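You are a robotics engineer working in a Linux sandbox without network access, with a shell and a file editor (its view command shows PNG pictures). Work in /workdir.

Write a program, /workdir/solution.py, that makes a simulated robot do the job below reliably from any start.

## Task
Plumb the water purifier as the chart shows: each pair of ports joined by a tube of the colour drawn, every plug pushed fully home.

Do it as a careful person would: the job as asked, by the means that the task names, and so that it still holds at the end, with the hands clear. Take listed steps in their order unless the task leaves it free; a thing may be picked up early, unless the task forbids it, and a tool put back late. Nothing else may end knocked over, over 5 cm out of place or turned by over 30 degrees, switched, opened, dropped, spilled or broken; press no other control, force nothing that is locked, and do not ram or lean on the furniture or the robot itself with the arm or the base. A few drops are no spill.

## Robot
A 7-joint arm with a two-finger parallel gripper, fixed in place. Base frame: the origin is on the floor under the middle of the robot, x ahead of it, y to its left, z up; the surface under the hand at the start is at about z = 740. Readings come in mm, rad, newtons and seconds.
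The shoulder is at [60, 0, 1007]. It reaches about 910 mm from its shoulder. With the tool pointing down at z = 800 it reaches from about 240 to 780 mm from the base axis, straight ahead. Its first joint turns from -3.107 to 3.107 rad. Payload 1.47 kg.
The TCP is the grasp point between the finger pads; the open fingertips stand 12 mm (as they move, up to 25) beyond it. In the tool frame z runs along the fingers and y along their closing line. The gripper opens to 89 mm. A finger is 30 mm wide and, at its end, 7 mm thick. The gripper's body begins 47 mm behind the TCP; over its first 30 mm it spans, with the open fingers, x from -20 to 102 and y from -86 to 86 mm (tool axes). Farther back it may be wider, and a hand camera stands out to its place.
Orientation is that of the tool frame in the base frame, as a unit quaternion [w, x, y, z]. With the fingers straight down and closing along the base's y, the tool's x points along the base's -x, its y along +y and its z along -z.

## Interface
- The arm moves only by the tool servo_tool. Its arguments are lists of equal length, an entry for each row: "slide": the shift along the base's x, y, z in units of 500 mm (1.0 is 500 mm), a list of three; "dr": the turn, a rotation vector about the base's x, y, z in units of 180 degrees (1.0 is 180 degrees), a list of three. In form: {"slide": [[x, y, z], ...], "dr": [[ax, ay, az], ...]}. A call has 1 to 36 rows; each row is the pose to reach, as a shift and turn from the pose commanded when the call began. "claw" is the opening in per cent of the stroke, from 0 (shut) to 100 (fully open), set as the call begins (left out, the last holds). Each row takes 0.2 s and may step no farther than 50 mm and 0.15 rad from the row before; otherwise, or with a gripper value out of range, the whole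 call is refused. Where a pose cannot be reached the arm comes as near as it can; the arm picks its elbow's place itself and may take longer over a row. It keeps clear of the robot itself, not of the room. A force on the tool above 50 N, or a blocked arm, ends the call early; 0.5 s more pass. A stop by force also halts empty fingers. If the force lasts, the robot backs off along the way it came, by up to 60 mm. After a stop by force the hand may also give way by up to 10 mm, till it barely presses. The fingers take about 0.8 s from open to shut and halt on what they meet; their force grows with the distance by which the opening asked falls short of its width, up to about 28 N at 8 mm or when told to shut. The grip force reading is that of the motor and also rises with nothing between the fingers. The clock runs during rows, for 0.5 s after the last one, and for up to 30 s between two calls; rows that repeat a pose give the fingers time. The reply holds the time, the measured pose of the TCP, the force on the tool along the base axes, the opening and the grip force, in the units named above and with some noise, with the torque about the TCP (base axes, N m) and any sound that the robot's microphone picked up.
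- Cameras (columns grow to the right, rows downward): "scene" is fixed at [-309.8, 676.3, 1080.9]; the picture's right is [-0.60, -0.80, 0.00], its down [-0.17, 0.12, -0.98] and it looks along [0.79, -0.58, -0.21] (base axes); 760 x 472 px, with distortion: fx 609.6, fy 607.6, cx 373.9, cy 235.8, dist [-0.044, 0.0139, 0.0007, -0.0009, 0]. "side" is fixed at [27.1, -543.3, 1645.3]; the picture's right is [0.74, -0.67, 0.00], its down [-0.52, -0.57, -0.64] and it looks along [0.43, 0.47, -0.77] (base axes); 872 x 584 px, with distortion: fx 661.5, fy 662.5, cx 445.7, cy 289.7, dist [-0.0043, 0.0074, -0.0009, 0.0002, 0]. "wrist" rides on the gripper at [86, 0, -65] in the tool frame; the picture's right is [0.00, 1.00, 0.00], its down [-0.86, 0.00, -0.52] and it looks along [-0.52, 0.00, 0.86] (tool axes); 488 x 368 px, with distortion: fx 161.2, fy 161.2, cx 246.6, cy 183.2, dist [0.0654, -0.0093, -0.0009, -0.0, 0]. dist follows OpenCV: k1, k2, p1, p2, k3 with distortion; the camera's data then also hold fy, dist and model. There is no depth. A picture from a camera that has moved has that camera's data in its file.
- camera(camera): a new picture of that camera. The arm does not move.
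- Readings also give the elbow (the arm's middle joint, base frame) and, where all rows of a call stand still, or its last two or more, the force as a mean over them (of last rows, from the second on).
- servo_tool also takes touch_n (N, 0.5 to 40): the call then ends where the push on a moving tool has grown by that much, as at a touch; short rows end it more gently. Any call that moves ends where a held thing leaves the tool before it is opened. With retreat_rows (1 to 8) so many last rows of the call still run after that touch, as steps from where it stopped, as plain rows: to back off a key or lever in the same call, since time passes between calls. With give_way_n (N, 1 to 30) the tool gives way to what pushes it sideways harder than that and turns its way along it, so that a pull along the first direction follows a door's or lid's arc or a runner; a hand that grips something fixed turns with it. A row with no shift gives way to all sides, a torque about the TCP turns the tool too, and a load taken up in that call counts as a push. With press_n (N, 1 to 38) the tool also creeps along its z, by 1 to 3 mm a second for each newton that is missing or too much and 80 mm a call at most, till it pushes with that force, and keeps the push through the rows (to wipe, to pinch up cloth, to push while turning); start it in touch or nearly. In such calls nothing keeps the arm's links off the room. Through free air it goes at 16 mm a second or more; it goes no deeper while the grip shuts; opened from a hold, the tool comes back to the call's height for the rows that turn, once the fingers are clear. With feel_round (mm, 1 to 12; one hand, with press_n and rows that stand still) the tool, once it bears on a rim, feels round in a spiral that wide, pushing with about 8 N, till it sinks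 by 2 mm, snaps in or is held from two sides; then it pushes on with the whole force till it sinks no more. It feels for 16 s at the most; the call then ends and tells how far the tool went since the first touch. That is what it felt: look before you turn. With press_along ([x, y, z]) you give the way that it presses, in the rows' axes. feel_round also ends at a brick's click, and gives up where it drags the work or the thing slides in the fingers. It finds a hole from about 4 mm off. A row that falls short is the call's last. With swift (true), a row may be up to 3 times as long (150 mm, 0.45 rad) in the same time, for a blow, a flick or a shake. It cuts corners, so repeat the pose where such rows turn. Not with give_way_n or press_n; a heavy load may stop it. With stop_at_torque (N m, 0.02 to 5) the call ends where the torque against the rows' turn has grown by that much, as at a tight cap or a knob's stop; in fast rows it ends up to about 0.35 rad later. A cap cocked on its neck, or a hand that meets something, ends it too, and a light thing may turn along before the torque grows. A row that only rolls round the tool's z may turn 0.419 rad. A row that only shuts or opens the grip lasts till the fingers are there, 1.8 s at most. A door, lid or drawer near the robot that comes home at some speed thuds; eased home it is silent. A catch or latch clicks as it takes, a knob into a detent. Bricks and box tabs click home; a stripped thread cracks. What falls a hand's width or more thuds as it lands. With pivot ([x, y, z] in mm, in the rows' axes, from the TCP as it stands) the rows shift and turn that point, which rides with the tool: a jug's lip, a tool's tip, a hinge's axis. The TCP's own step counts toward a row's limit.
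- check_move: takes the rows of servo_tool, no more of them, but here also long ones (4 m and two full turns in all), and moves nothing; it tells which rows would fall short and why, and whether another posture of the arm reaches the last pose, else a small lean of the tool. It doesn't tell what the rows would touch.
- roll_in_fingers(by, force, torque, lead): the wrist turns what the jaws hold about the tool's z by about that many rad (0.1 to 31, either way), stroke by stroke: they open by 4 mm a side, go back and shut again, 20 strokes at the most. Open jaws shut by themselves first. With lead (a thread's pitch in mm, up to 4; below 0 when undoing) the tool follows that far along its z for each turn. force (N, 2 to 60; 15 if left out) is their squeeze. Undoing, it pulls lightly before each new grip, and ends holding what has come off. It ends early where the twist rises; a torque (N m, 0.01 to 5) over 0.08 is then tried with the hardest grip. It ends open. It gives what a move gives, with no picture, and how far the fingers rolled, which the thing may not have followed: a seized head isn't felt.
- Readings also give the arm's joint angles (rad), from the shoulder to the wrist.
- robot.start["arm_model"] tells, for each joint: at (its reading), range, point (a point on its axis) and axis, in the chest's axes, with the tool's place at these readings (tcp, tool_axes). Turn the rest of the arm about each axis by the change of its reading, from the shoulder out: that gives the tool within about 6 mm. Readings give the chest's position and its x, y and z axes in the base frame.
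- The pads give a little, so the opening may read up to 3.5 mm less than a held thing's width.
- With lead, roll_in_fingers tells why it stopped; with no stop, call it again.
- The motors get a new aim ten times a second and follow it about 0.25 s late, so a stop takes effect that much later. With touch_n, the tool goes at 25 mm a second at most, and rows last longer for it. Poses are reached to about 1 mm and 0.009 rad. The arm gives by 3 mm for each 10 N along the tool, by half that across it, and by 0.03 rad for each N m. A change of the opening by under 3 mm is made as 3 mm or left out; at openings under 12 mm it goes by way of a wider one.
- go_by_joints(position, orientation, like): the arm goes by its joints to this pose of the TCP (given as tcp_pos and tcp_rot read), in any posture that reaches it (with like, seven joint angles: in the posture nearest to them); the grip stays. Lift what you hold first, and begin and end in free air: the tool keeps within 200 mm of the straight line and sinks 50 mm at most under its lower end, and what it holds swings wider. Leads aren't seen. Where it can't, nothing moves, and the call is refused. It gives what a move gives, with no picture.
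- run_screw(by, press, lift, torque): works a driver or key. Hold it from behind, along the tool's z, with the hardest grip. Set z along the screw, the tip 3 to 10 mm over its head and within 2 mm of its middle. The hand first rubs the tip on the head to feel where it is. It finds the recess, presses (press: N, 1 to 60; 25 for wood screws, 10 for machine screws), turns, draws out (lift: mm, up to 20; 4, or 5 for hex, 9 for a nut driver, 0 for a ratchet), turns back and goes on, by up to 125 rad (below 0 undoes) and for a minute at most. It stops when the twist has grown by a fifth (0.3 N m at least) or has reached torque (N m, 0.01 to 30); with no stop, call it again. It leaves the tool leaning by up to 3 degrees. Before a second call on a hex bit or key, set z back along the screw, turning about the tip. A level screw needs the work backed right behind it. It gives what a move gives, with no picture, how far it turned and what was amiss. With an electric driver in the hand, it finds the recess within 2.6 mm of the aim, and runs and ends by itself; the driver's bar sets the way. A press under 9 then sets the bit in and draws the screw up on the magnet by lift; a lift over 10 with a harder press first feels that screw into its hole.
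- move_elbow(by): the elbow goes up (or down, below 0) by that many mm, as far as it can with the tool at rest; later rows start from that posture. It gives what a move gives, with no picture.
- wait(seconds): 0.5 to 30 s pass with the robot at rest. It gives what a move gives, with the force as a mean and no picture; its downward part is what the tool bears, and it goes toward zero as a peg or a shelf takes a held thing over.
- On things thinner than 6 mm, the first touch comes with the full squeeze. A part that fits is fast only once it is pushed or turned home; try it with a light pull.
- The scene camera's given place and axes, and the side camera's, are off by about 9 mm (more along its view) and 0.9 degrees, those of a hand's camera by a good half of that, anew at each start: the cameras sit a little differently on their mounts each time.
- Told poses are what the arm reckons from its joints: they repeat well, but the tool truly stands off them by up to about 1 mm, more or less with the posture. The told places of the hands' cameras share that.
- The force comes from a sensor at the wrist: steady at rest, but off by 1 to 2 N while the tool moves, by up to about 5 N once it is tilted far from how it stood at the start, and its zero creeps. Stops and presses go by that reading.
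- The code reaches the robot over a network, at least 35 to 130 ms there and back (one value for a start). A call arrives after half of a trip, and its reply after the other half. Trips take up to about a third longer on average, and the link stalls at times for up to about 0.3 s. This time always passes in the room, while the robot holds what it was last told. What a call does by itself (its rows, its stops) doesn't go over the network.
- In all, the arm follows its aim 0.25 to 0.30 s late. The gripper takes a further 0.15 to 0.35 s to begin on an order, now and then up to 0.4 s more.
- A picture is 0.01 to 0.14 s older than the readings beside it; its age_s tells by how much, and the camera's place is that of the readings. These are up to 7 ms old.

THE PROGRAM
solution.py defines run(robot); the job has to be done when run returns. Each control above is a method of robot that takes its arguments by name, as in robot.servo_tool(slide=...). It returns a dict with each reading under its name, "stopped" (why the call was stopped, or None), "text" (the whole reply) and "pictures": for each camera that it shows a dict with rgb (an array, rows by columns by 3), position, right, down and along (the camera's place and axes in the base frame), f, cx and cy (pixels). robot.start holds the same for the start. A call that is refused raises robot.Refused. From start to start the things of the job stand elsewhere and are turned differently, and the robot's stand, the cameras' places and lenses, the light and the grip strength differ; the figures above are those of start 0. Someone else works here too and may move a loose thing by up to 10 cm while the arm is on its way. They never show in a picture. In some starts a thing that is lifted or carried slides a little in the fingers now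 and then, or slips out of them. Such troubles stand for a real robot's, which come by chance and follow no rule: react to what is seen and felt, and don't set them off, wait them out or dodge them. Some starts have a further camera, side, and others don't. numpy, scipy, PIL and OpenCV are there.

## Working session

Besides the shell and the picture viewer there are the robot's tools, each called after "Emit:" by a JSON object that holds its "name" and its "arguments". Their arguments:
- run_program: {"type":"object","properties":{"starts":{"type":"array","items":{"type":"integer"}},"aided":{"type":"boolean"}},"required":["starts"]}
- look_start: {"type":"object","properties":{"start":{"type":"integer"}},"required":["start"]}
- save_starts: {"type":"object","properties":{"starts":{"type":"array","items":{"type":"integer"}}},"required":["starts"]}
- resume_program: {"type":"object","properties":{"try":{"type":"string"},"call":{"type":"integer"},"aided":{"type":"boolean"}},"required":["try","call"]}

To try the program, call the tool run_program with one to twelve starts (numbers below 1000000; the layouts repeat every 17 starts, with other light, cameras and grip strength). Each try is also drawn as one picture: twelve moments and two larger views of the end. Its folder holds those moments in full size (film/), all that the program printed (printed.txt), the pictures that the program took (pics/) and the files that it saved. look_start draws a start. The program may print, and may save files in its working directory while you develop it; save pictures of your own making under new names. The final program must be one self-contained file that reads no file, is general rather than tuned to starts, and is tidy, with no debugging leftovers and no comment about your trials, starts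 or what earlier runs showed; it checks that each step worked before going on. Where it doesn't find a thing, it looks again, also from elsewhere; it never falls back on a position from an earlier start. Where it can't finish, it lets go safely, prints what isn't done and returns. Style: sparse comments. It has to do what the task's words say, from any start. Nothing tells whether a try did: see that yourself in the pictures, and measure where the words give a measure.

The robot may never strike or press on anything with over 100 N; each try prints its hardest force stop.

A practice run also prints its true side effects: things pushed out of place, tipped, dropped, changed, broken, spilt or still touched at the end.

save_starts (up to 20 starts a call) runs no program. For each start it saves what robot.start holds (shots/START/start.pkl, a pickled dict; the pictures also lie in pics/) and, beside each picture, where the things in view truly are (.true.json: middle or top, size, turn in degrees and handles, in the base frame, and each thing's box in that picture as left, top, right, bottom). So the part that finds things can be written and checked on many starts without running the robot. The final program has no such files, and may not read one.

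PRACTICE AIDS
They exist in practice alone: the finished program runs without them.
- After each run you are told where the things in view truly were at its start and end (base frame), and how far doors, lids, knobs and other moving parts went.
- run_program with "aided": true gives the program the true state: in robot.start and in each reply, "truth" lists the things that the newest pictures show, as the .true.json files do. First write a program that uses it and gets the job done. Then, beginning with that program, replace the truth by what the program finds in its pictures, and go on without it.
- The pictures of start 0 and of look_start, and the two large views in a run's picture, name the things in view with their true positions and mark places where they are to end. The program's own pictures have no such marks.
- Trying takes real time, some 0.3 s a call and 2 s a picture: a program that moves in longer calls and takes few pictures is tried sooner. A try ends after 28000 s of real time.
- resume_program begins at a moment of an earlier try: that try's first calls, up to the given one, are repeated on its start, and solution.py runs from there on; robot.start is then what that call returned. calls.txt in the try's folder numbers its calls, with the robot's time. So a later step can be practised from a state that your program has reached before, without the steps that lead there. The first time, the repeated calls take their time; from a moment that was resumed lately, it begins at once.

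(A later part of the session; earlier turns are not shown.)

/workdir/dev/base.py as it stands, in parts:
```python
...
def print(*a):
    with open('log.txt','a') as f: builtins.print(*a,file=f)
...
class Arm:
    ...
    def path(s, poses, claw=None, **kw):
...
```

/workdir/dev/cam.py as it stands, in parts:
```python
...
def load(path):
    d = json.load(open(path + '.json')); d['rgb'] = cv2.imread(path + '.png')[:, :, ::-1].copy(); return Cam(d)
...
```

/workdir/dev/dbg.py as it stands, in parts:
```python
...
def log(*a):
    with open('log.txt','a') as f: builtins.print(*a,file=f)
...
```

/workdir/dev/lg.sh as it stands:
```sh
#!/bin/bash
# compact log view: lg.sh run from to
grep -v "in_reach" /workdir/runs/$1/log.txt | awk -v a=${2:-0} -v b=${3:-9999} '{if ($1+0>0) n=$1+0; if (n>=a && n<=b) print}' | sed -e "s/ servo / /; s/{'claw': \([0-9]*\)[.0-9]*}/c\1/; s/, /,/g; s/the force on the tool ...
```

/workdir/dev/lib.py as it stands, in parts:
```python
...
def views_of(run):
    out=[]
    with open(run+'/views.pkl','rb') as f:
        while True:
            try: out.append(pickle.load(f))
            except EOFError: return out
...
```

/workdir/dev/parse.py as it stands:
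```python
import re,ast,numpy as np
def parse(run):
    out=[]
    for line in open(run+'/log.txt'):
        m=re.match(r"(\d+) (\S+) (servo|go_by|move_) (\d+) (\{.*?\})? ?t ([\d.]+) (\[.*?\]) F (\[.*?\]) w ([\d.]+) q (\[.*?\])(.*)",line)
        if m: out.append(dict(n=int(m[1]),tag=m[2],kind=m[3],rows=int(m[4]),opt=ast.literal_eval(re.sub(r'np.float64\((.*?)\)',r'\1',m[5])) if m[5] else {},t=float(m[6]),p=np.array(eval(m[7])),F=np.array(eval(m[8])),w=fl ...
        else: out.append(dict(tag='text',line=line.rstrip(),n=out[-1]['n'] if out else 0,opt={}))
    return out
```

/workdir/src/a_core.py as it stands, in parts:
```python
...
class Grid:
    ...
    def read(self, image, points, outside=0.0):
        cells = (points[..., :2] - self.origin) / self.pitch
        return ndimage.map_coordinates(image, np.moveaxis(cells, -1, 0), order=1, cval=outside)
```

```bash
cd /workdir && W=190 dev/lg.sh 022_start64 140 215; cat tmp/views.py
```

```text
140 go 1  t 217.1 [483.7,-105.8,847.3] F [0.6,-0.4,-0.7] w 13.6 q [-0.0,0.14,0.04,2.33,-0.92,0.95,-0.86]
141 seat 6 {touch_n: 4} t 218.8 [482.7,-105.6,840.1] F [0.0,-0.2,-0.4] w 13.6 q [-0.0,0.16,0.04,2.34,-0.93,0.94,-0.84] stopped in row 6: touch
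142 press_in 8 {press_n: 20,give_way_n: 2} t 221.1 [483.0,-105.6,833.6] F [-2.8,0.0,20.9] w 13.6 q [0.01,0.19,0.04,2.33,-0.96,0.96,-0.8]
143 press_in 4 {press_n: 1.5,give_way_n: 2} t 222.5 [482.8,-106.0,833.9] F [1.6,-0.4,3.9] w 13.6 q [0.0,0.18,0.04,2.33,-0.95,0.94,-0.82]
144 press_in 3  t 223.7 [482.3,-106.1,834.1] F [5.4,-0.9,-5.1] w 13.6 q [0.0,0.17,0.04,2.34,-0.96,0.93,-0.82]
145 push_home 1 c29 t 225.5 [480.6,-105.7,835.2] F [0.5,-0.5,-0.8] w 25.5 q [0.0,0.17,0.04,2.34,-0.94,0.95,-0.83]
146 push_home 4  t 227.2 [482.5,-117.6,864.1] F [-0.1,-0.4,-0.6] w 25.5 q [-0.13,0.03,-0.01,2.36,-0.51,0.76,-1.34]
147 push_home 1 c0 t 228.7 [482.5,-117.5,864.0] F [0.2,-0.3,-0.6] w 5.2 q [-0.13,0.03,-0.01,2.36,-0.51,0.76,-1.34]
148 push_home 7 {press_n: 22,give_way_n: 1} t 230.8 [484.1,-117.5,861.6] F [-0.9,0.2,18.6] w 5.2 q [-0.13,0.04,-0.01,2.35,-0.52,0.77,-1.32]
149 push_home 4 {press_n: 31,give_way_n: 1} t 232.3 [484.5,-117.4,860.2] F [-3.1,-0.5,30.6] w 5.2 q [-0.12,0.05,-0.01,2.35,-0.54,0.77,-1.3]
150 push_home 6 {press_n: 38,give_way_n: 1} t 234.2 [483.8,-117.3,855.6] F [-1.7,-0.4,37.2] w 5.2 q [-0.12,0.05,-0.01,2.36,-0.57,0.76,-1.27] heard: snap
151 push_home 5 {press_n: 3,give_way_n: 1} t 235.8 [481.2,-117.2,856.2] F [2.5,0.8,4.6] w 5.2 q [-0.12,0.05,-0.01,2.35,-0.56,0.78,-1.29]
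152 finish_plug 1 c33 t 237.6 [477.5,-118.8,852.5] F [0.2,-0.2,-0.5] w 30.1 q [-0.12,0.05,-0.01,2.38,-0.57,0.76,-1.27]
153 finish_plug 1  t 238.5 [477.6,-86.6,874.7] F [-0.2,-0.3,-0.8] w 30.1 q [-0.08,-0.01,0.03,2.37,-0.53,0.84,-1.24]
154 go 16 c100 t 242.4 [415.7,-259.1,974.1] F [0.0,-0.5,-0.6] w 88.9 q [-0.44,-0.2,-0.15,2.27,-0.14,0.94,0.6]
155 go 4 c100 t 243.8 [406.5,-286.1,975.0] F [0.5,-0.3,-0.8] w 88.9 q [-0.51,-0.18,-0.09,2.26,-0.27,0.93,1.07]
156 view_side pic
CHOOSE white(0.0) black(0.0) cpu 17
PLUMB (black,DRAIN,RESTRICTOR OUT) cost 1 at [ 474. -421.  747.] grip -9 heading 273 cpu 18
157 go 12 c33 t 250.5 [420.8,-411.6,818.3] F [0.8,-0.6,-1.3] w 29.7 q [0.97,-0.91,-1.97,2.4,0.06,-0.12,-1.28]
158 find_again pic
    lying_plug [474.28,-421.39,746.87] [0.99,-0.15,0.0] 1.17
160 go 2 c33 t 251.8 [461.8,-419.8,789.6] F [0.4,-1.0,-1.4] w 29.7 q [1.17,-0.99,-2.08,2.27,0.06,-0.17,-1.28]
161 close_on 4 {touch_n: 5} t 253.3 [461.9,-418.9,768.4] F [0.8,-0.8,-1.4] w 29.7 q [1.2,-1.04,-2.12,2.25,0.04,-0.2,-1.3]
162 close_on 1 c0 t 254.8 [461.8,-419.1,768.5] F [0.8,-0.9,-1.4] w 14.0 q [1.2,-1.04,-2.12,2.25,0.04,-0.2,-1.3]
163 go 26  t 260.6 [277.3,-232.6,862.0] F [0.4,-0.7,-0.4] w 13.6 q [1.53,-0.18,-2.55,2.22,0.23,1.39,0.41]
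164 sight pic
    hole_beside [275.95,-211.68,806.87] 0.6499999761581421
    held_plug [-8.48,0.6,23.44]
165 go 1  t 261.6 [277.5,-231.7,852.1] F [0.4,-1.1,-0.6] w 13.6 q [1.53,-0.2,-2.55,2.23,0.22,1.36,0.41]
166 seat 6 {touch_n: 4} t 263.3 [277.8,-232.2,846.4] F [0.5,-0.9,0.1] w 13.6 q [1.52,-0.22,-2.54,2.24,0.21,1.35,0.42] stopped in row 6: touch
167 go 1  t 264.1 [277.2,-232.1,850.6] F [0.1,-0.5,-0.5] w 13.6 q [1.52,-0.2,-2.54,2.24,0.22,1.36,0.41]
168 go 1  t 265.0 [277.8,-230.3,852.7] F [0.2,-0.7,-0.9] w 13.6 q [1.52,-0.2,-2.54,2.23,0.22,1.37,0.41]
169 seat 6 {touch_n: 4} t 267.0 [277.6,-230.2,842.0] F [0.3,-1.0,-0.9] w 13.6 q [1.52,-0.23,-2.53,2.24,0.21,1.34,0.42] stopped in row 6: touch
170 press_in 8 {press_n: 20,give_way_n: 2} t 269.2 [277.8,-231.9,832.9] F [0.7,-0.1,14.4] w 13.6 q [1.52,-0.3,-2.53,2.21,0.18,1.35,0.43]
171 press_in 4 {press_n: 1.5,give_way_n: 2} t 270.7 [277.5,-231.4,833.2] F [2.6,-2.7,2.0] w 13.6 q [1.51,-0.28,-2.53,2.23,0.19,1.33,0.42]
172 press_in 3  t 271.9 [277.7,-231.2,833.4] F [1.5,-3.9,-7.0] w 13.6 q [1.51,-0.27,-2.52,2.23,0.19,1.33,0.43]
173 push_home 1 c29 t 273.7 [277.5,-230.3,834.6] F [0.2,-0.7,-0.4] w 25.5 q [1.5,-0.27,-2.52,2.23,0.19,1.34,0.43]
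174 push_home 5  t 275.4 [276.2,-222.9,864.2] F [0.2,-0.4,-0.3] w 25.5 q [1.5,0.2,-2.44,2.49,0.34,1.13,0.35]
175 push_home 1 c0 t 276.8 [276.4,-223.1,864.2] F [1.3,-0.5,-0.5] w 5.2 q [1.5,0.2,-2.44,2.49,0.34,1.13,0.35]
176 push_home 7 {press_n: 22,give_way_n: 1} t 278.8 [278.2,-225.3,857.1] F [-0.4,1.0,20.9] w 5.2 q [1.48,0.15,-2.42,2.48,0.33,1.11,0.36] heard: snap
177 push_home 5 {press_n: 3,give_way_n: 1} t 280.5 [276.9,-223.9,860.7] F [1.3,-2.5,3.3] w 5.2 q [1.47,0.16,-2.41,2.47,0.32,1.14,0.37]
178 finish_plug 1 c33 t 282.7 [276.5,-222.2,858.6] F [0.1,-0.1,-0.5] w 30.1 q [1.47,0.16,-2.42,2.48,0.34,1.13,0.35]
179 finish_plug 1  t 283.6 [277.5,-254.4,881.0] F [0.0,-0.6,-0.5] w 30.1 q [1.42,0.1,-2.41,2.36,0.26,1.2,0.38]
SECOND (black,DRAIN,RESTRICTOR OUT) cpu 18
180 go 17 c100 t 287.6 [300.1,-206.7,1019.9] F [0.5,-0.1,-0.7] w 88.5 q [1.75,0.53,-2.71,2.32,0.39,1.46,-2.32]
181 go 4 c100 t 289.1 [274.5,-177.8,1027.1] F [0.2,-0.5,-0.6] w 88.5 q [1.84,0.54,-2.79,2.31,0.32,1.6,-2.66]
182 repose go_by 0  t 293.4 [274.3,-178.1,1027.9] F [0.2,-0.4,-0.7] w 88.5 q [-0.78,-0.51,-0.05,2.32,0.16,1.55,-2.46]
183 find_free_end pic
    standing_tube [282.77,-81.68,808.96] [0.02,0.07,-1.0] 2.51
184 go 8  t 296.6 [285.1,-47.1,958.3] F [0.4,-0.4,-0.8] w 88.5 q [-0.25,-0.88,0.54,2.79,-0.22,1.28,-1.34]
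185 repose go_by 0  t 298.1 [285.2,-48.4,958.7] F [0.1,-0.4,-1.1] w 88.5 q [0.36,-0.75,0.0,2.76,-0.56,1.45,-0.98]
186 second_plug pic
    hanging_plug [284.14,-97.69,833.32] [0.1,0.02,-0.99] 1.04
187 go 2  t 299.3 [297.9,-40.1,891.0] F [0.4,-0.5,-1.1] w 88.9 q [0.31,-0.33,0.11,2.71,-0.61,1.35,-0.62]
188 second_plug pic
    hanging_plug [292.95,-113.68,836.15] [0.1,0.02,-0.99] 0.98
189 go 4 c56 t 301.1 [298.4,-96.2,848.1] F [0.5,-0.4,-0.9] w 49.7 q [0.16,-0.34,-0.08,2.81,-0.71,1.09,-0.69]
190 second_plug 1 c0 t 302.7 [298.3,-96.0,848.2] F [0.4,-0.4,-1.0] w 0.0 q [0.16,-0.34,-0.08,2.81,-0.71,1.09,-0.69]
PRINT retrying: the fingers closed to 0 mm
191 recover 1 c36 t 304.1 [298.8,-96.0,848.2] F [0.6,-0.1,-1.3] w 31.8 q [0.16,-0.35,-0.08,2.81,-0.71,1.08,-0.68]
192 recover 1  t 304.9 [306.1,-72.8,849.8] F [-0.2,-2.3,-1.0] w 31.8 q [0.2,-0.31,-0.04,2.78,-0.65,1.11,-0.65]
193 rise 3  t 306.2 [306.4,-72.3,972.1] F [0.3,-0.2,-1.1] w 31.8 q [0.23,-0.56,-0.0,2.6,-0.55,1.48,-0.87]
SECOND (black,DRAIN,RESTRICTOR OUT) cpu 19
194 go 7 c100 t 308.4 [274.1,-177.8,1028.0] F [0.2,-0.6,-0.4] w 88.9 q [0.32,-0.89,-0.82,2.31,-0.34,1.61,-1.87]
195 repose go_by 0  t 310.5 [275.1,-178.0,1027.3] F [0.4,-0.4,-0.3] w 88.9 q [-0.78,-0.51,-0.05,2.32,0.16,1.54,-2.46]
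196 find_free_end pic
    standing_tube [293.59,-35.9,870.19] [0.1,0.85,-0.51] 2.62
197 go 3  t 312.1 [280.9,-138.0,984.4] F [0.2,-0.5,-0.6] w 88.9 q [-0.78,-0.58,-0.01,2.51,0.26,1.44,-2.3]
198 second_plug pic
    hanging_plug [296.05,-37.61,896.17] [0.02,0.69,-0.73] 1.4
199 go 3  t 313.9 [296.2,-21.6,965.0] F [-0.1,-0.1,-0.8] w 88.9 q [-0.3,-0.87,0.13,2.72,0.16,1.29,-1.78]
200 second_plug pic
    hanging_plug [289.86,-39.4,908.17] [0.02,0.66,-0.75] 1.25
201 go 3 c56 t 315.4 [289.7,-32.3,929.1] F [0.3,-0.2,-0.8] w 50.0 q [-0.31,-0.87,0.14,2.83,0.13,1.19,-1.8]
202 second_plug 1 c0 t 317.1 [289.6,-32.3,929.1] F [0.2,-0.3,-0.5] w 0.0 q [-0.31,-0.87,0.14,2.83,0.13,1.19,-1.8]
PRINT retrying: the fingers closed to 0 mm
203 recover 1 c36 t 318.4 [289.6,-32.3,929.1] F [0.2,-0.3,-0.5] w 31.8 q [-0.31,-0.87,0.14,2.83,0.13,1.19,-1.8]
204 recover 1  t 319.3 [290.2,-13.7,945.7] F [-0.4,-0.2,-0.5] w 31.8 q [-0.27,-0.9,0.17,2.79,0.16,1.25,-1.74]
205 rise 1  t 320.1 [290.6,-14.1,972.5] F [0.1,-0.5,-0.4] w 31.8 q [-0.29,-0.91,0.17,2.72,0.16,1.33,-1.75]
SECOND (black,DRAIN,RESTRICTOR OUT) cpu 19
206 go 5 c100 t 321.9 [274.4,-178.3,1027.7] F [0.5,-0.2,-0.7] w 88.9 q [-0.39,-0.56,-0.36,2.33,0.02,1.52,-2.3]
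207 find_free_end pic
    standing_tube [287.24,-32.22,933.35] [-0.01,0.97,0.22] 2.39
208 go 7  t 324.4 [289.1,-200.9,942.9] F [0.6,-0.7,-0.4] w 88.9 q [-0.4,0.2,-0.7,2.06,0.48,1.85,-2.83]
209 repose go_by 0  t 326.0 [289.1,-200.1,943.4] F [0.6,-1.1,-0.7] w 88.9 q [-1.03,0.15,-0.03,2.07,0.41,1.8,-2.75]
210 second_plug pic
    hanging_plug [295.68,-56.88,935.31] [0.08,0.94,0.34] 0.89
PRINT retrying: the free plug was not seen clearly
211 recover 1 c100 t 327.0 [289.2,-200.1,943.3] F [0.6,-1.2,-0.7] w 88.9 q [-1.03,0.15,-0.03,2.07,0.41,1.8,-2.75]
212 recover 1  t 327.9 [289.0,-202.2,967.9] F [0.9,-1.2,-0.7] w 88.9 q [-1.03,0.12,-0.04,2.04,0.41,1.86,-2.72]
213 rise 1  t 328.7 [288.9,-202.2,971.3] F [0.5,-1.0,-0.6] w 88.9 q [-1.03,0.12,-0.04,2.03,0.42,1.87,-2.72]
SECOND (black,DRAIN,RESTRICTOR OUT) cpu 20
214 go 6 c100 t 330.6 [274.7,-177.9,1027.6] F [0.2,-0.4,-0.6] w 88.9 q [-0.98,-0.51,0.11,2.32,0.22,1.56,-2.54]
215 find_free_end pic
    standing_tube [290.55,-47.38,897.99] [0.11,0.88,-0.46] 2.26
exec(open('dev/lib.py').read())
ims=[]
for spec in sys.argv[2:]:
    r,ns=spec.split(':'); ns=[int(x) for x in ns.split(',')]
    for l in views_of('runs/'+r):
        if l['n'] in ns:
            im=l['pic']['rgb'][:290].copy(); cv2.putText(im,'%s %d %s'%(r[-2:],l['n'],l['tag']),(3,14),0,.5,(255,0,255)); ims.append(im)
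save('tmp/a.png',tile(ims,int(sys.argv[1])))
```

```bash
cd /workdir && python tmp/views.py 3 022_start64:183,186,188,196,198,200,207,210,215
```

```text
(no output)
```

View /workdir/tmp/a.png

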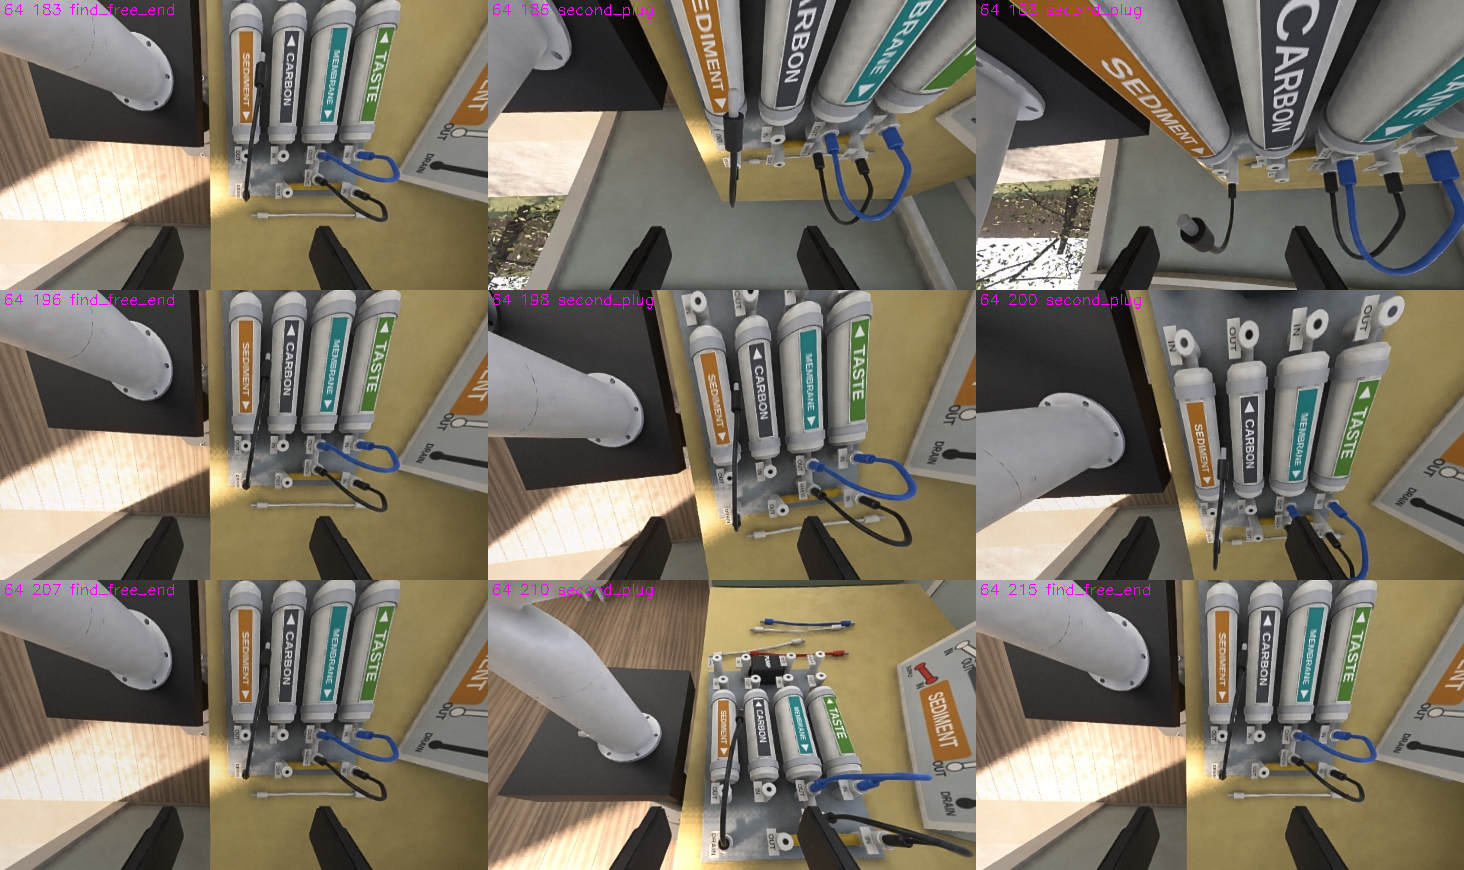

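```bash
cd /workdir && grep -h "^PLUMB" runs/019_*/log.txt runs/02[12]_*/log.txt | sed "s/'//g" | awk '{for(i=1;i<=NF;i++) if($i=="heading") h=$(i+1); print $2,$3,int((h+367.5)/15)*15-360}' | sort | uniq -c | sort -k2,3 | tr '\n' ';'; echo; grep -h -B3 -A8 "left the tool" runs/022_start61/log.txt | cut -c1-200 | head -14; grep -h -B2 -A8 "left the tool" runs/022_start53/log.txt | cut -c1-200 | head -14; grep -h "would fall short" runs/02[12]_*/log.txt | cut -c1-330; grep -H -B3 -E "^(LAYOUT|STEER|AGAIN)" runs/022_*/log.txt | grep -E "LAYOUT|STEER|AGAIN|CHOOSE" | cut -c1-150
```

```text
      1 (black, DRAIN, 270;      2 (black, DRAIN, 75;     11 (black, DRAIN, 90;      1 (black, WASTE, 75;     13 (black, WASTE, 90;      1 (blue, MEMBRANE 75;     14 (blue, MEMBRANE 90;     14 (blue, TASTE -90;     16 (red, SEDIMENT -90;     14 (white, CARBON -90;     15 (white, MEMBRANE -90;      1 (white, SEDIMENT 60;     13 (white, SEDIMENT 90;
280 go servo 2 {'claw': 33.78378378378378} t 462.8 [599.8, 502.6, 790.3] F [1.5, -1.3, 2.0] w 29.5 q [1.43, 1.13, -0.8, 1.43, -0.26, 0.41, 1.47]
281 close_on servo 4 {'touch_n': 5} t 464.3 [599.7, 502.1, 767.9] F [1.5, -1.3, 2.0] w 29.5 q [1.42, 1.18, -0.8, 1.41, -0.25, 0.39, 1.5]
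282 close_on servo 1 {'claw': 0} t 465.4 [599.7, 502.0, 767.7] F [1.4, -1.3, 1.9] w 13.7 q [1.42, 1.18, -0.8, 1.41, -0.25, 0.39, 1.5]
283 go servo 26  t 467.6 [584.6, 480.6, 878.8] F [0.7, -0.9, 0.8] w 0.0 q [1.2, 0.96, -0.6, 1.08, 0.0, 1.07, 1.35] heard: thud stopped in row 7: the held thing left the tool; the commanded pose is now
PRINT retrying: a move ended early: stopped in row 7: the held thing left the tool; the commanded pose is now the measured one
284 recover servo 1 {'claw': 36.03603603603604} t 468.9 [584.4, 480.7, 878.4] F [0.5, -0.9, 0.9] w 31.9 q [1.2, 0.96, -0.6, 1.08, 0.0, 1.07, 1.35]
285 recover servo 1  t 469.8 [593.0, 475.9, 902.3] F [1.0, -1.0, 1.3] w 31.9 q [1.18, 0.95, -0.6, 1.03, 0.0, 1.12, 1.32]
286 rise servo 2  t 470.9 [578.9, 458.7, 972.4] F [0.4, -1.5, 1.4] w 31.9 q [1.22, 0.8, -0.62, 1.09, -0.04, 1.2, 1.29]
287 go servo 12 {'claw': 100} t 474.7 [540.6, 434.7, 975.3] F [0.4, 0.0, -0.3] w 88.8 q [0.71, 0.5, -0.05, 1.4, 0.24, 1.11, -0.98]
288 view_side pic
CHOOSE white(0.0) blue(0.0) red(0.0) cpu 26
PLUMB ('blue', 'TASTE OUT', 'FAUCET') cost 9 at [604. 571. 747.] grip -1 heading -91 cpu 27
289 go servo 13 {'claw': 34.909909909909906} t 481.8 [550.3, 572.2, 818.6] F [1.7, -1.4, 1.4] w 31.7 q [1.56, 1.17, -0.87, 1.34, -0.08, 0.48, 1.34]
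133 close_on servo 4 {'touch_n': 5} t 216.6 [550.3, -169.5, 768.6] F [0.2, -0.1, 0.2] w 20.5 q [1.96, -0.77, -2.45, 2.54, -0.19, -0.72, -0.61]
134 close_on servo 1 {'claw': 0} t 218.0 [550.4, -169.5, 768.7] F [0.2, 0.0, 0.3] w 13.7 q [1.95, -0.77, -2.45, 2.54, -0.19, -0.72, -0.61]
135 go servo 26  t 219.4 [549.6, -166.3, 843.9] F [0.3, -0.1, 0.2] w 0.0 q [1.58, -0.5, -2.1, 2.53, -0.41, -0.21, -0.39] stopped in row 4: the held thing left the tool; the commanded pose is now the m
PRINT retrying: a move ended early: stopped in row 4: the held thing left the tool; the commanded pose is now the measured one
136 recover servo 1 {'claw': 36.03603603603604} t 220.7 [549.8, -166.5, 843.8] F [0.0, -0.2, 0.1] w 32.0 q [1.58, -0.5, -2.1, 2.53, -0.41, -0.21, -0.39]
137 recover servo 1  t 221.6 [552.9, -165.6, 868.8] F [0.1, 0.2, 0.2] w 32.0 q [1.45, -0.48, -1.95, 2.52, -0.43, -0.13, -0.35]
138 rise servo 3  t 222.8 [553.1, -165.9, 972.0] F [0.2, -0.1, 0.1] w 32.0 q [0.95, -0.52, -1.36, 2.46, -0.43, 0.2, -0.27]
139 go servo 10 {'claw': 100} t 225.4 [419.9, -135.0, 975.2] F [0.2, -0.1, 0.3] w 88.9 q [0.12, -0.37, -0.32, 2.39, -0.4, 1.07, 1.49]
140 view_side pic
CHOOSE white(0.0) blue(0.0) cpu 19
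PLUMB ('white', 'SEDIMENT OUT', 'CARBON IN') cost 8 at [ 529. -132.  747.] grip 7 heading 95 cpu 19
141 go servo 13 {'claw': 30.405405405405403} t 230.7 [475.0, -139.3, 818.4] F [0.1, 0.0, 0.3] w 26.3 q [1.53, -0.54, -2.26, 2.8, -0.58, -0.61, -0.47]
393 in_reach check would fall short: row 27, 28 (row 27: the arm would meet the robot's body; short by 18.0 mm and 0.0 rad; another posture of the arm reaches the last pose)
509 in_reach check would fall short: row 27, 28 (row 27: the arm would meet the robot's body; short by 21.0 mm and 0.0 rad; another posture of the arm reaches the last pose)
runs/022_start57/log.txt-CHOOSE blue(0.0) cpu 16
runs/022_start57/log.txt:LAYOUT blue [[588.0, -89.0], [354.0, -91.0]] cpu 16
runs/022_start61/log.txt-CHOOSE red(0.0) cpu 31
runs/022_start61/log.txt:LAYOUT red [[316.0, 414.0], [550.0, 412.0]] cpu 32
runs/022_start65/log.txt:AGAIN SUPPLY cpu 25
```

```bash
cd /workdir && python tmp/t5.py 'runs/022_start*' > tmp/o5.txt; wc -l tmp/o5.txt; awk '{n=gsub(/ d/," d"); if (n>=4 || $0 ~ /step/ || $0 !~ /SNAP/) print}' tmp/o5.txt | cut -c1-200
```

```text
151 tmp/o5.txt
runs/022_start53
  127 P MEMBRANE_OUT: !a move ended early: stopped i
runs/022_start57
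runs/022_start61
  275 P MEMBRANE_IN: !a move ended early: stopped i
runs/022_start62
runs/022_start64
  106 S TASTE_IN: [-3.0] d0.5 d0.4 d0.8 d1.0 d2.7 s5.9 t0.0 t-0.2 t-0.1 [-4.0] d2.2 s6.5 t-4.4 SNAP38
  179 S RESTRICTOR_O: !the fingers closed to 0 mm
  193 S RESTRICTOR_O: !the fingers closed to 0 mm
  205 S RESTRICTOR_O: !the free plug was not seen cl
  213 S RESTRICTOR_O: !the fingers closed to 0 mm
  236 S RESTRICTOR_O: !the fingers closed to 0 mm
  259 S RESTRICTOR_O: !the fingers closed to 0 mm
  389 P SEDIMENT_IN: !the arm cannot follow the way
  505 P SEDIMENT_IN: !the arm cannot follow the way
  563 S RESTRICTOR_O: !the free plug was not seen cl
  583 S RESTRICTOR_O: !the fingers closed to 0 mm
  605 S RESTRICTOR_O: !the fingers closed to 0 mm
  629 S RESTRICTOR_O: !the free plug was not seen cl
  647 S RESTRICTOR_O: !a move ended early: None !the black tube from DRAIN to 
runs/022_start65
  45 S RESTRICTOR_O: [-1.5] d0.1 d0.9 d0.4 d4.1 s7.0 t-1.8 SNAP31
  259 S PUMP_IN: [-2.5] d3.0 s7.1 t-3.5 SNAPstep
  308 S SUPPLY: [-1.5] d3.6 s6.4 t-0.9 t-5.6
  363 A SUPPLY_cpu: SNAPstep!
runs/022_start66
  100 S RESTRICTOR_I: [-1.0] d3.4 s7.5 t-2.8 SNAPstep
runs/022_start67
```

```bash
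cd /workdir && W=175 dev/lg.sh 022_start65 318 378 | sed 's/q \[[^]]*\]//'; python -c "
import pickle;print(pickle.load(open('runs/022_start65/ports.pkl','rb'))[0]['SUPPLY'])"
```

```text
318 second_plug 1 c0 t 523.8 [392.1,341.2,895.8] F [0.3,0.2,-0.3] w 14.0 
319 go 15  t 527.5 [378.9,249.2,860.2] F [-0.8,-0.9,0.6] w 14.0 
320 sight pic
    hole_beside [388.95,233.27,806.51] 0.46000000834465027
    held_plug [-7.78,1.2,19.6]
321 go 1  t 528.5 [378.8,248.6,850.1] F [-0.7,-0.5,0.8] w 14.0 
322 seat 6 {touch_n: 4} t 530.4 [377.9,248.5,841.5] F [-1.0,-0.6,1.6] w 14.0  stopped in row 6: touch
323 press_in 8 {press_n: 20,give_way_n: 2} t 532.7 [378.1,248.8,835.1] F [-1.6,-3.2,19.9] w 14.0 
324 press_in 4 {press_n: 1.5,give_way_n: 2} t 534.1 [378.2,248.4,835.4] F [1.0,1.0,2.0] w 13.7 
325 press_in 3  t 535.3 [378.2,248.4,835.4] F [1.5,0.6,-0.1] w 13.7 
326 press_in 3  t 536.5 [378.2,248.3,835.5] F [2.8,1.5,-4.8] w 13.7 
327 push_home 1 c29 t 538.2 [378.2,248.3,835.5] F [-0.6,-1.4,0.5] w 25.5 
328 push_home 4  t 539.8 [382.8,241.9,866.0] F [0.1,-0.6,0.1] w 25.5 
329 push_home 1 c0 t 541.2 [382.7,241.7,865.9] F [-0.5,-0.4,0.3] w 5.3 
330 push_home 7 {press_n: 22,give_way_n: 1} t 543.2 [383.4,243.4,862.4] F [-1.1,-1.4,21.2] w 5.3 
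331 push_home 4 {press_n: 31,give_way_n: 1} t 544.6 [383.0,244.2,861.8] F [-1.9,-0.4,29.1] w 5.3 
332 push_home 6 {press_n: 38,give_way_n: 1} t 546.5 [381.9,244.5,861.4] F [-2.2,-0.9,38.6] w 5.3 
333 push_home 2  t 547.5 [381.9,244.5,861.4] F [-2.8,-1.9,40.9] w 5.3 
334 push_home 2  t 548.5 [381.9,244.5,861.3] F [-1.4,-2.5,42.7] w 5.3 
335 push_home 2  t 549.6 [381.9,244.6,861.3] F [-2.7,-3.6,46.8] w 5.3 
336 push_home 2  t 550.6 [381.9,244.5,861.3] F [-3.2,-2.9,48.7] w 5.3 
337 push_home 5 {press_n: 3,give_way_n: 1} t 552.2 [379.4,240.1,863.6] F [2.4,2.6,4.4] w 5.3 
338 push_home 1 c29 t 554.5 [377.4,237.4,860.9] F [-0.7,0.2,1.3] w 26.0 
339 push_home 2  t 555.6 [383.9,242.8,865.0] F [-0.3,-0.3,0.3] w 26.0 
340 push_home 1 c0 t 556.8 [384.1,242.6,866.1] F [-1.2,-1.1,0.4] w 4.8 
341 push_home 7 {press_n: 22,give_way_n: 1} t 558.9 [384.2,244.0,861.8] F [-1.3,-1.6,20.8] w 4.8 
342 push_home 4 {press_n: 31,give_way_n: 1} t 560.3 [383.4,245.1,861.1] F [-1.4,-0.5,28.5] w 4.8 
343 push_home 6 {press_n: 38,give_way_n: 1} t 562.1 [381.8,244.7,859.3] F [-2.0,-2.1,35.6] w 4.8 
344 push_home 2  t 563.1 [381.5,244.8,859.1] F [-3.0,-2.3,38.8] w 4.8 
345 push_home 2  t 564.2 [381.5,244.8,859.1] F [-3.2,-1.6,40.7] w 4.8 
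346 push_home 2  t 565.2 [381.5,244.8,859.0] F [-3.8,-2.1,42.8] w 4.8 
347 push_home 2  t 566.2 [381.4,244.8,859.0] F [-2.6,-2.8,44.4] w 4.8 
348 push_home 2  t 567.3 [381.4,244.8,858.9] F [-3.8,-3.9,48.8] w 4.8 
349 push_home 5 {press_n: 3,give_way_n: 1} t 568.9 [379.7,241.4,862.3] F [2.7,2.2,4.6] w 4.8 
350 push_home 1 c29 t 571.1 [377.4,238.1,858.3] F [-0.5,-0.4,0.6] w 26.0 
351 push_home 2  t 572.1 [383.1,242.7,867.8] F [-0.2,-0.6,0.2] w 26.0 
352 push_home 1 c0 t 573.5 [383.2,242.4,867.8] F [-1.1,-1.1,0.4] w 4.8 
353 push_home 7 {press_n: 22,give_way_n: 1} t 575.6 [383.5,243.5,863.2] F [-1.1,-1.3,20.7] w 4.8 
354 push_home 4 {press_n: 31,give_way_n: 1} t 577.0 [383.8,244.7,861.1] F [-1.3,-2.7,29.5] w 4.8 
355 push_home 6 {press_n: 38,give_way_n: 1} t 578.9 [383.5,245.8,859.7] F [-1.0,-1.2,37.7] w 4.8 
356 push_home 2  t 579.9 [383.4,245.9,859.5] F [-3.3,-2.2,40.4] w 4.8 
357 push_home 2  t 580.9 [383.3,246.0,859.4] F [-2.2,-2.5,42.1] w 4.8 
358 push_home 2  t 582.0 [383.3,245.9,859.3] F [-2.4,-1.5,43.6] w 4.8 
359 push_home 2  t 583.0 [383.3,246.0,859.3] F [-3.0,-2.3,45.9] w 4.8 
360 push_home 2  t 584.1 [384.0,246.0,864.4] F [-5.6,-4.9,10.7] w 4.8  stopped in row 2: the force on the tool passed its limit at 51 N
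361 push_home 5 {press_n: 3,give_way_n: 1} t 585.8 [382.4,244.9,865.9] F [-0.7,-0.9,3.0] w 4.8 
362 finish_plug 1 c33 t 587.1 [382.2,244.1,864.2] F [-0.5,-0.2,0.5] w 30.0 
363 finish_plug 1  t 588.0 [365.2,271.7,886.3] F [-0.3,0.0,0.2] w 30.0 
AGAIN SUPPLY cpu 25
364 go 6 c33 t 589.8 [359.6,282.2,879.4] F [-0.8,-0.3,0.4] w 30.0 
365 push_home 1 c29 t 591.2 [359.6,282.2,879.4] F [-0.6,-0.3,0.4] w 26.0 
366 push_home 3  t 592.4 [383.2,242.7,864.2] F [-0.8,-0.3,0.6] w 26.0 
367 push_home 1 c0 t 593.9 [383.1,242.4,864.1] F [-1.0,-0.7,0.5] w 5.3 
368 push_home 7 {press_n: 22,give_way_n: 1} t 595.9 [383.4,243.5,860.4] F [-1.9,-1.7,21.6] w 5.3 
369 push_home 4 {press_n: 31,give_way_n: 1} t 597.3 [383.0,244.1,859.5] F [-1.4,-1.0,30.6] w 5.3 
370 push_home 6 {press_n: 38,give_way_n: 1} t 599.2 [382.0,244.9,858.6] F [-1.8,-0.6,36.4] w 5.3 
371 push_home 2  t 600.2 [381.8,244.8,858.6] F [-3.1,-1.6,40.6] w 5.3 
372 push_home 2  t 601.2 [381.8,244.8,858.5] F [-3.6,-2.3,42.8] w 5.3 
373 push_home 2  t 602.2 [381.8,245.0,858.4] F [-4.2,-2.8,44.9] w 5.3 
374 push_home 2  t 603.3 [381.7,245.0,858.4] F [-2.5,-1.8,46.1] w 5.3 
375 push_home 2  t 603.9 [381.6,243.7,857.7] F [-1.0,-1.4,7.7] w 5.3  heard: snap stopped in row 1: the force on the tool passed its li
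376 push_home 5 {press_n: 3,give_way_n: 1} t 605.5 [381.5,243.5,858.1] F [-0.7,-1.5,3.7] w 5.3 
377 finish_plug 1 c33 t 606.9 [380.8,243.4,857.7] F [-0.6,-0.4,0.5] w 30.0 
378 finish_plug 1  t 607.9 [364.1,270.9,880.1] F [-0.3,-0.6,0.2] w 30.0 
[388.95330872 233.26868278 806.61645626]
```

```bash
cd /workdir && cat > tmp/t9.py <<'EOF'
import re,glob,sys,numpy as np
for f in sorted(sum((glob.glob(g+'/log.txt') for g in sys.argv[1:]),[])):
    L=open(f).read().split('\n'); out=[]; prev=0; kind=''
    for l in L:
        if l.startswith(('PLUMB','SECOND','AGAIN')): kind=l[0]
        m=re.search(r' F \[([-\d.]+), ([-\d.]+), ([-\d.]+)\]',l)
        if not m: continue
        if 'snap' in l:
            p=re.search(r"'press_n': (\d+)",l)
            out.append((kind,int(p.group(1)) if p else round(prev)+1))
        prev=float(m.group(3))
    print(f[5:16],'P',*sorted(v for k,v in out if k=='P'),'| S',*sorted(v for k,v in out if k=='S'),'| A',*[v for k,v in out if k=='A'],' pushes',sum('push_home servo 7' in l for l in L))
EOF
python tmp/t9.py 'runs/019_*' 'runs/02[12]_*'
```

```text
019_start35 P 31 31 31 38 38 38 38 38 | S 31 31 31 38 38 38 38 39 | A  pushes 16
019_start37 P 22 31 31 31 38 38 38 38 | S 20 31 31 31 38 38 38 38 | A  pushes 17
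019_start43 P | S | A  pushes 0
019_start46 P | S | A  pushes 0
021_start55 P 20 31 31 31 38 38 38 38 | S 31 31 31 38 38 38 38 38 | A  pushes 16
021_start56 P 20 20 22 22 31 31 31 38 | S 31 31 31 31 38 38 38 38 | A  pushes 16
021_start60 P 31 31 31 31 31 38 38 38 | S 22 31 31 31 37 38 38 38 | A  pushes 17
021_start63 P 22 31 31 31 38 38 38 38 | S 31 31 38 38 38 38 38 43 | A  pushes 17
022_start53 P 31 31 31 38 38 38 38 38 | S 22 31 31 31 38 38 38 38 | A  pushes 17
022_start57 P 22 31 31 31 38 38 38 38 | S 3 31 31 38 38 38 38 38 | A  pushes 17
022_start61 P 22 31 31 31 31 38 38 38 | S 20 31 31 31 38 38 38 38 | A  pushes 15
022_start62 P 31 31 31 31 38 38 38 38 | S 3 31 31 31 38 38 38 38 | A  pushes 16
022_start64 P 22 31 31 31 38 38 38 38 | S 31 31 31 38 38 38 38 | A  pushes 16
022_start65 P 22 31 31 38 38 38 38 38 | S 3 22 31 36 38 38 38 | A 47  pushes 20
022_start66 P 31 31 38 38 38 38 38 38 | S 31 38 38 38 38 38 38 45 | A  pushes 17
022_start67 P 31 31 31 38 38 38 38 38 | S 22 31 31 31 38 38 38 38 | A  pushes 17
```

```bash
cd /workdir && grep -B6 -A1 "would fall short" runs/022_start64/log.txt | cut -c1-170; grep -A12 "grip 178" runs/022_start64/log.txt | cut -c1-170; cat > tmp/m1.py <<'EOF'
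exec(open('dev/lib.py').read())
for run in sorted(glob.glob('runs/019_*')+glob.glob('runs/02[12]_*')):
    L=views_of(run); seen=None
    first=[l for l in L if l['tag']=='find_again'][:1]
    s=int(run.split('start')[1])%17
    pre=[l for l in L if l['n']<=(first[0]['n'] if first else 30)]
    P=[]
    for l in pre:
        P.append([(t.get('name'),np.array(t.get('middle'))) for t in l['truth'] if 'plug' in t.get('name','') and t.get('middle')])
    allp=[]
    for k,p in enumerate(P):
        for n,m in p:
            if not any(np.linalg.norm(m-q)<4 for _,q,_ in allp): allp.append((n,m,k))
    print(run,collections.Counter(n.split()[0] for n,_,_ in allp).most_common(), {t['name'] for l in L for t in l['truth'] if 'tube' not in t['name']})
EOF
python tmp/m1.py
```

```text
390 view_side pic
CHOOSE blue(0.0) white(0.0) red(0.0) cpu 33
PLUMB ('red', 'SEDIMENT IN', 'SUPPLY') cost 9 at [576. 277. 747.] grip -0 heading -87 cpu 35
391 go servo 13 {'claw': 33.78378378378378} t 607.7 [521.2, 276.5, 818.2] F [0.5, -1.0, -1.6] w 30.4 q [-1.31, -0.87, 1.97, 2.48, -0.13, -0.3, 1.2]
392 find_again pic
    lying_plug [576.05, 276.31, 746.87] [1.0, -0.01, 0.0] 1.42
393 in_reach check would fall short: row 27, 28 (row 27: the arm would meet the robot's body; short by 18.0 mm and 0.0 rad; another posture of the arm reaches the last po
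PRINT retrying: the arm cannot follow the way to the port
--
506 view_side pic
CHOOSE red(0.0) cpu 41
PLUMB ('red', 'SEDIMENT IN', 'SUPPLY') cost 34 at [575. 276. 747.] grip -1 heading -87 cpu 41
507 go servo 13 {'claw': 33.78378378378378} t 793.7 [520.9, 277.4, 817.9] F [0.9, -1.2, -1.0] w 29.7 q [-1.32, -0.85, 2.0, 2.48, -0.04, -0.29, 1.12]
508 find_again pic
    lying_plug [575.77, 276.52, 746.87] [1.0, -0.01, 0.0] 1.4
509 in_reach check would fall short: row 27, 28 (row 27: the arm would meet the robot's body; short by 21.0 mm and 0.0 rad; another posture of the arm reaches the last po
PRINT retrying: the arm cannot follow the way to the port
PLUMB ('red', 'SEDIMENT IN', 'SUPPLY') cost 35 at [341. 279. 747.] grip 178 heading -87 cpu 42
515 go servo 13 {'claw': 33.78378378378378} t 804.7 [395.7, 277.8, 818.7] F [0.9, -1.1, 0.1] w 30.4 q [0.56, 0.7, -0.12, 1.59, 0.44, 1.67, -2.81]
516 find_again pic
    lying_plug [340.89, 278.88, 746.87] [-1.0, 0.02, 0.0] 1.38
517 in_reach check every row is in reach
518 go servo 2 {'claw': 33.78378378378378} t 806.0 [353.0, 279.2, 790.8] F [0.2, -1.3, -0.2] w 30.4 q [0.6, 0.64, -0.09, 1.78, 0.45, 1.54, -2.83]
519 close_on servo 4 {'touch_n': 5} t 807.5 [353.9, 279.0, 769.0] F [0.6, -1.0, -0.1] w 30.4 q [0.59, 0.69, -0.08, 1.77, 0.45, 1.5, -2.84]
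520 close_on servo 1 {'claw': 0} t 809.0 [353.6, 278.8, 768.7] F [0.3, -0.9, 0.0] w 14.0 q [0.59, 0.69, -0.08, 1.77, 0.45, 1.5, -2.84]
521 go servo 27  t 815.0 [306.7, 213.2, 1000.9] F [0.3, -0.7, -0.3] w 14.0 q [0.56, -0.21, 0.11, 2.13, 0.06, 1.57, 0.1]
522 go servo 22  t 820.3 [261.7, 84.0, 861.1] F [0.4, -0.9, -0.6] w 14.0 q [0.06, -0.72, -0.34, 3.05, 0.53, 1.03, 1.0]
523 sight pic
    hole_beside [260.83, 104.96, 806.74] 0.5699999928474426
    held_plug [-9.12, 0.8, 22.68]Traceback (most recent call last):
  File "/workdir/tmp/m1.py", line 3, in <module>
    L=views_of(run); seen=None
  File "<string>", line 5, in views_of
FileNotFoundError: [Errno 2] No such file or directory: 'runs/019_start35/views.pkl'
```

```bash
cd /workdir && ls -la runs/*/views.pkl | awk '{print $5/1e6,$9}' | tr '\n' ' '; sed -i "s/^    L=views_of(run); seen=None/    if not os.path.exists(run+'\/views.pkl'): continue\n    L=views_of(run)/" tmp/m1.py; python tmp/m1.py
```

```text
4.87819 runs/015_start17/views.pkl 5.42021 runs/015_start26/views.pkl 5.96223 runs/016_start18/views.pkl 5.96223 runs/016_start20/views.pkl 5.4202 runs/016_start26/views.pkl 5.4202 runs/016_start29/views.pkl 5.4202 runs/016_start31/views.pkl 5.4202 runs/016_start32/views.pkl 20.5969 runs/017_start20/views.pkl 16.8027 runs/017_start29/views.pkl 15.7187 runs/017_start31/views.pkl 12.4665 runs/017_start32/views.pkl 37.9417 runs/019_start37/views.pkl 4.87819 runs/019_start43/views.pkl 7.04628 runs/019_start46/views.pkl 5.96224 runs/020_start34/views.pkl 7.04628 runs/020_start36/views.pkl 4.33617 runs/020_start38/views.pkl 4.33617 runs/020_start39/views.pkl 6.50426 runs/020_start40/views.pkl 5.96224 runs/020_start41/views.pkl 5.96224 runs/020_start42/views.pkl 6.50426 runs/020_start44/views.pkl 6.50426 runs/020_start45/views.pkl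 6.50426 runs/020_start47/views.pkl 5.96224 runs/020_start50/views.pkl 35.2316 runs/021_start55/views.pkl 36.3156 runs/021_start56/views.pkl 35.7736 runs/021_start60/views.pkl 39.5678 runs/021_start63/views.pkl 36.3156 runs/022_start53/views.pkl 36.3156 runs/022_start57/views.pkl 37.3997 runs/022_start61/views.pkl 35.2316 runs/022_start62/views.pkl 68.8373 runs/022_start64/views.pkl 35.2316 runs/022_start65/views.pkl 35.2316 runs/022_start66/views.pkl 35.2316 runs/022_start67/views.pkl runs/019_start37 [] set()
runs/019_start43 [] set()
runs/019_start46 [] set()
runs/021_start55 [] set()
runs/021_start56 [] set()
runs/021_start60 [] set()
runs/021_start63 [] set()
runs/022_start53 [] set()
runs/022_start57 [] set()
runs/022_start61 [] set()
runs/022_start62 [] set()
runs/022_start64 [] set()
runs/022_start65 [] set()
runs/022_start66 [] set()
runs/022_start67 [] set()
```

```bash
cd /workdir && python - <<'EOF'
exec(open('dev/lib.py').read())
L=views_of('runs/022_start53'); print(str(L[0]['truth'])[:700])
import json
print(set(t.get('name',t.get('what')) for f in glob.glob('shots/*/pics/*.true.json') for t in (lambda j: j if isinstance(j,list) else j.get('things',[]))(json.load(open(f)))))
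EOF
```

```text
[{'name': 'red tube', 'centre': [404.0, 420.0, 745.0], 'corners': [[510.0, 422.0, 747.0], [298.0, 417.0, 747.0], [298.0, 417.0, 747.0], [510.0, 422.0, 747.0]], 'top_z': 747.0}, {'name': 'red tube plug', 'centre': [280.0, 416.0, 747.0], 'size': [14.0, 14.0, 41.0], 'yaw': -89.0, 'tilt': 90, 'foot_top_z': [740.0, 754.0]}, {'name': 'red tube plug', 'centre': [529.0, 423.0, 747.0], 'size': [14.0, 14.0, 41.0], 'yaw': -89.0, 'tilt': 90, 'foot_top_z': [740.0, 754.0]}, {'name': 'white tube', 'centre': [411.0, -129.0, 745.0], 'corners': [[305.0, -124.0, 747.0], [305.0, -124.0, 747.0], [517.0, -135.0, 747.0], [517.0, -135.0, 747.0]], 'top_z': 747.0}, {'name': 'white tube plug', 'centre': [287.0, -123.0
{'red tube', 'blue tube', 'white tube plug', 'blue tube plug', 'white tube', 'red tube plug'}
```

```bash
cd /workdir && cat > tmp/m1.py <<'EOF'
exec(open('dev/lib.py').read())
for run in sorted(glob.glob('runs/019_*')+glob.glob('runs/02[012]_*')):
    if not os.path.exists(run+'/views.pkl'): continue
    L=views_of(run)
    allp=[]; ev=[]
    s=int(run.split('start')[1])%17
    import json
    for f in glob.glob(f'shots/{s}/pics/*.true.json'):
        j=json.load(open(f)); j=j if isinstance(j,list) else j['things']
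        for t in j:
            if 'plug' in t['name']: allp.append((t['name'],np.array(t['centre'])))
    for l in L:
        for t in l['truth']:
            if 'plug' in t['name'] and t['centre'][2]<760:
                m=np.array(t['centre']); d=min([np.linalg.norm(m-q) for n,q in allp if n==t['name']]+[999])
                if d>25: ev.append((l['n'],l['tag'][:6],t['name'][:3],int(d)))
                allp.append((t['name'],m))
    print(run[5:],*ev[:9])
EOF
python tmp/m1.py | sed "s/'//g"
```

```text
019_start37
019_start43
019_start46 (34, view_s, whi, 151)
020_start34
020_start36
020_start38
020_start39
020_start40
020_start41
020_start42
020_start44
020_start45
020_start47
020_start50
021_start55
021_start56
021_start60 (260, sight, whi, 68) (260, sight, whi, 82)
021_start63 (34, view_s, whi, 155) (45, view_s, blu, 237) (45, view_s, blu, 43) (56, view_s, whi, 65) (56, view_s, whi, 143)
022_start53
022_start57 (191, view_s, blu, 51) (191, view_s, blu, 121)
022_start61 (400, view_s, red, 154)
022_start62
022_start64
022_start65
022_start66
022_start67
```

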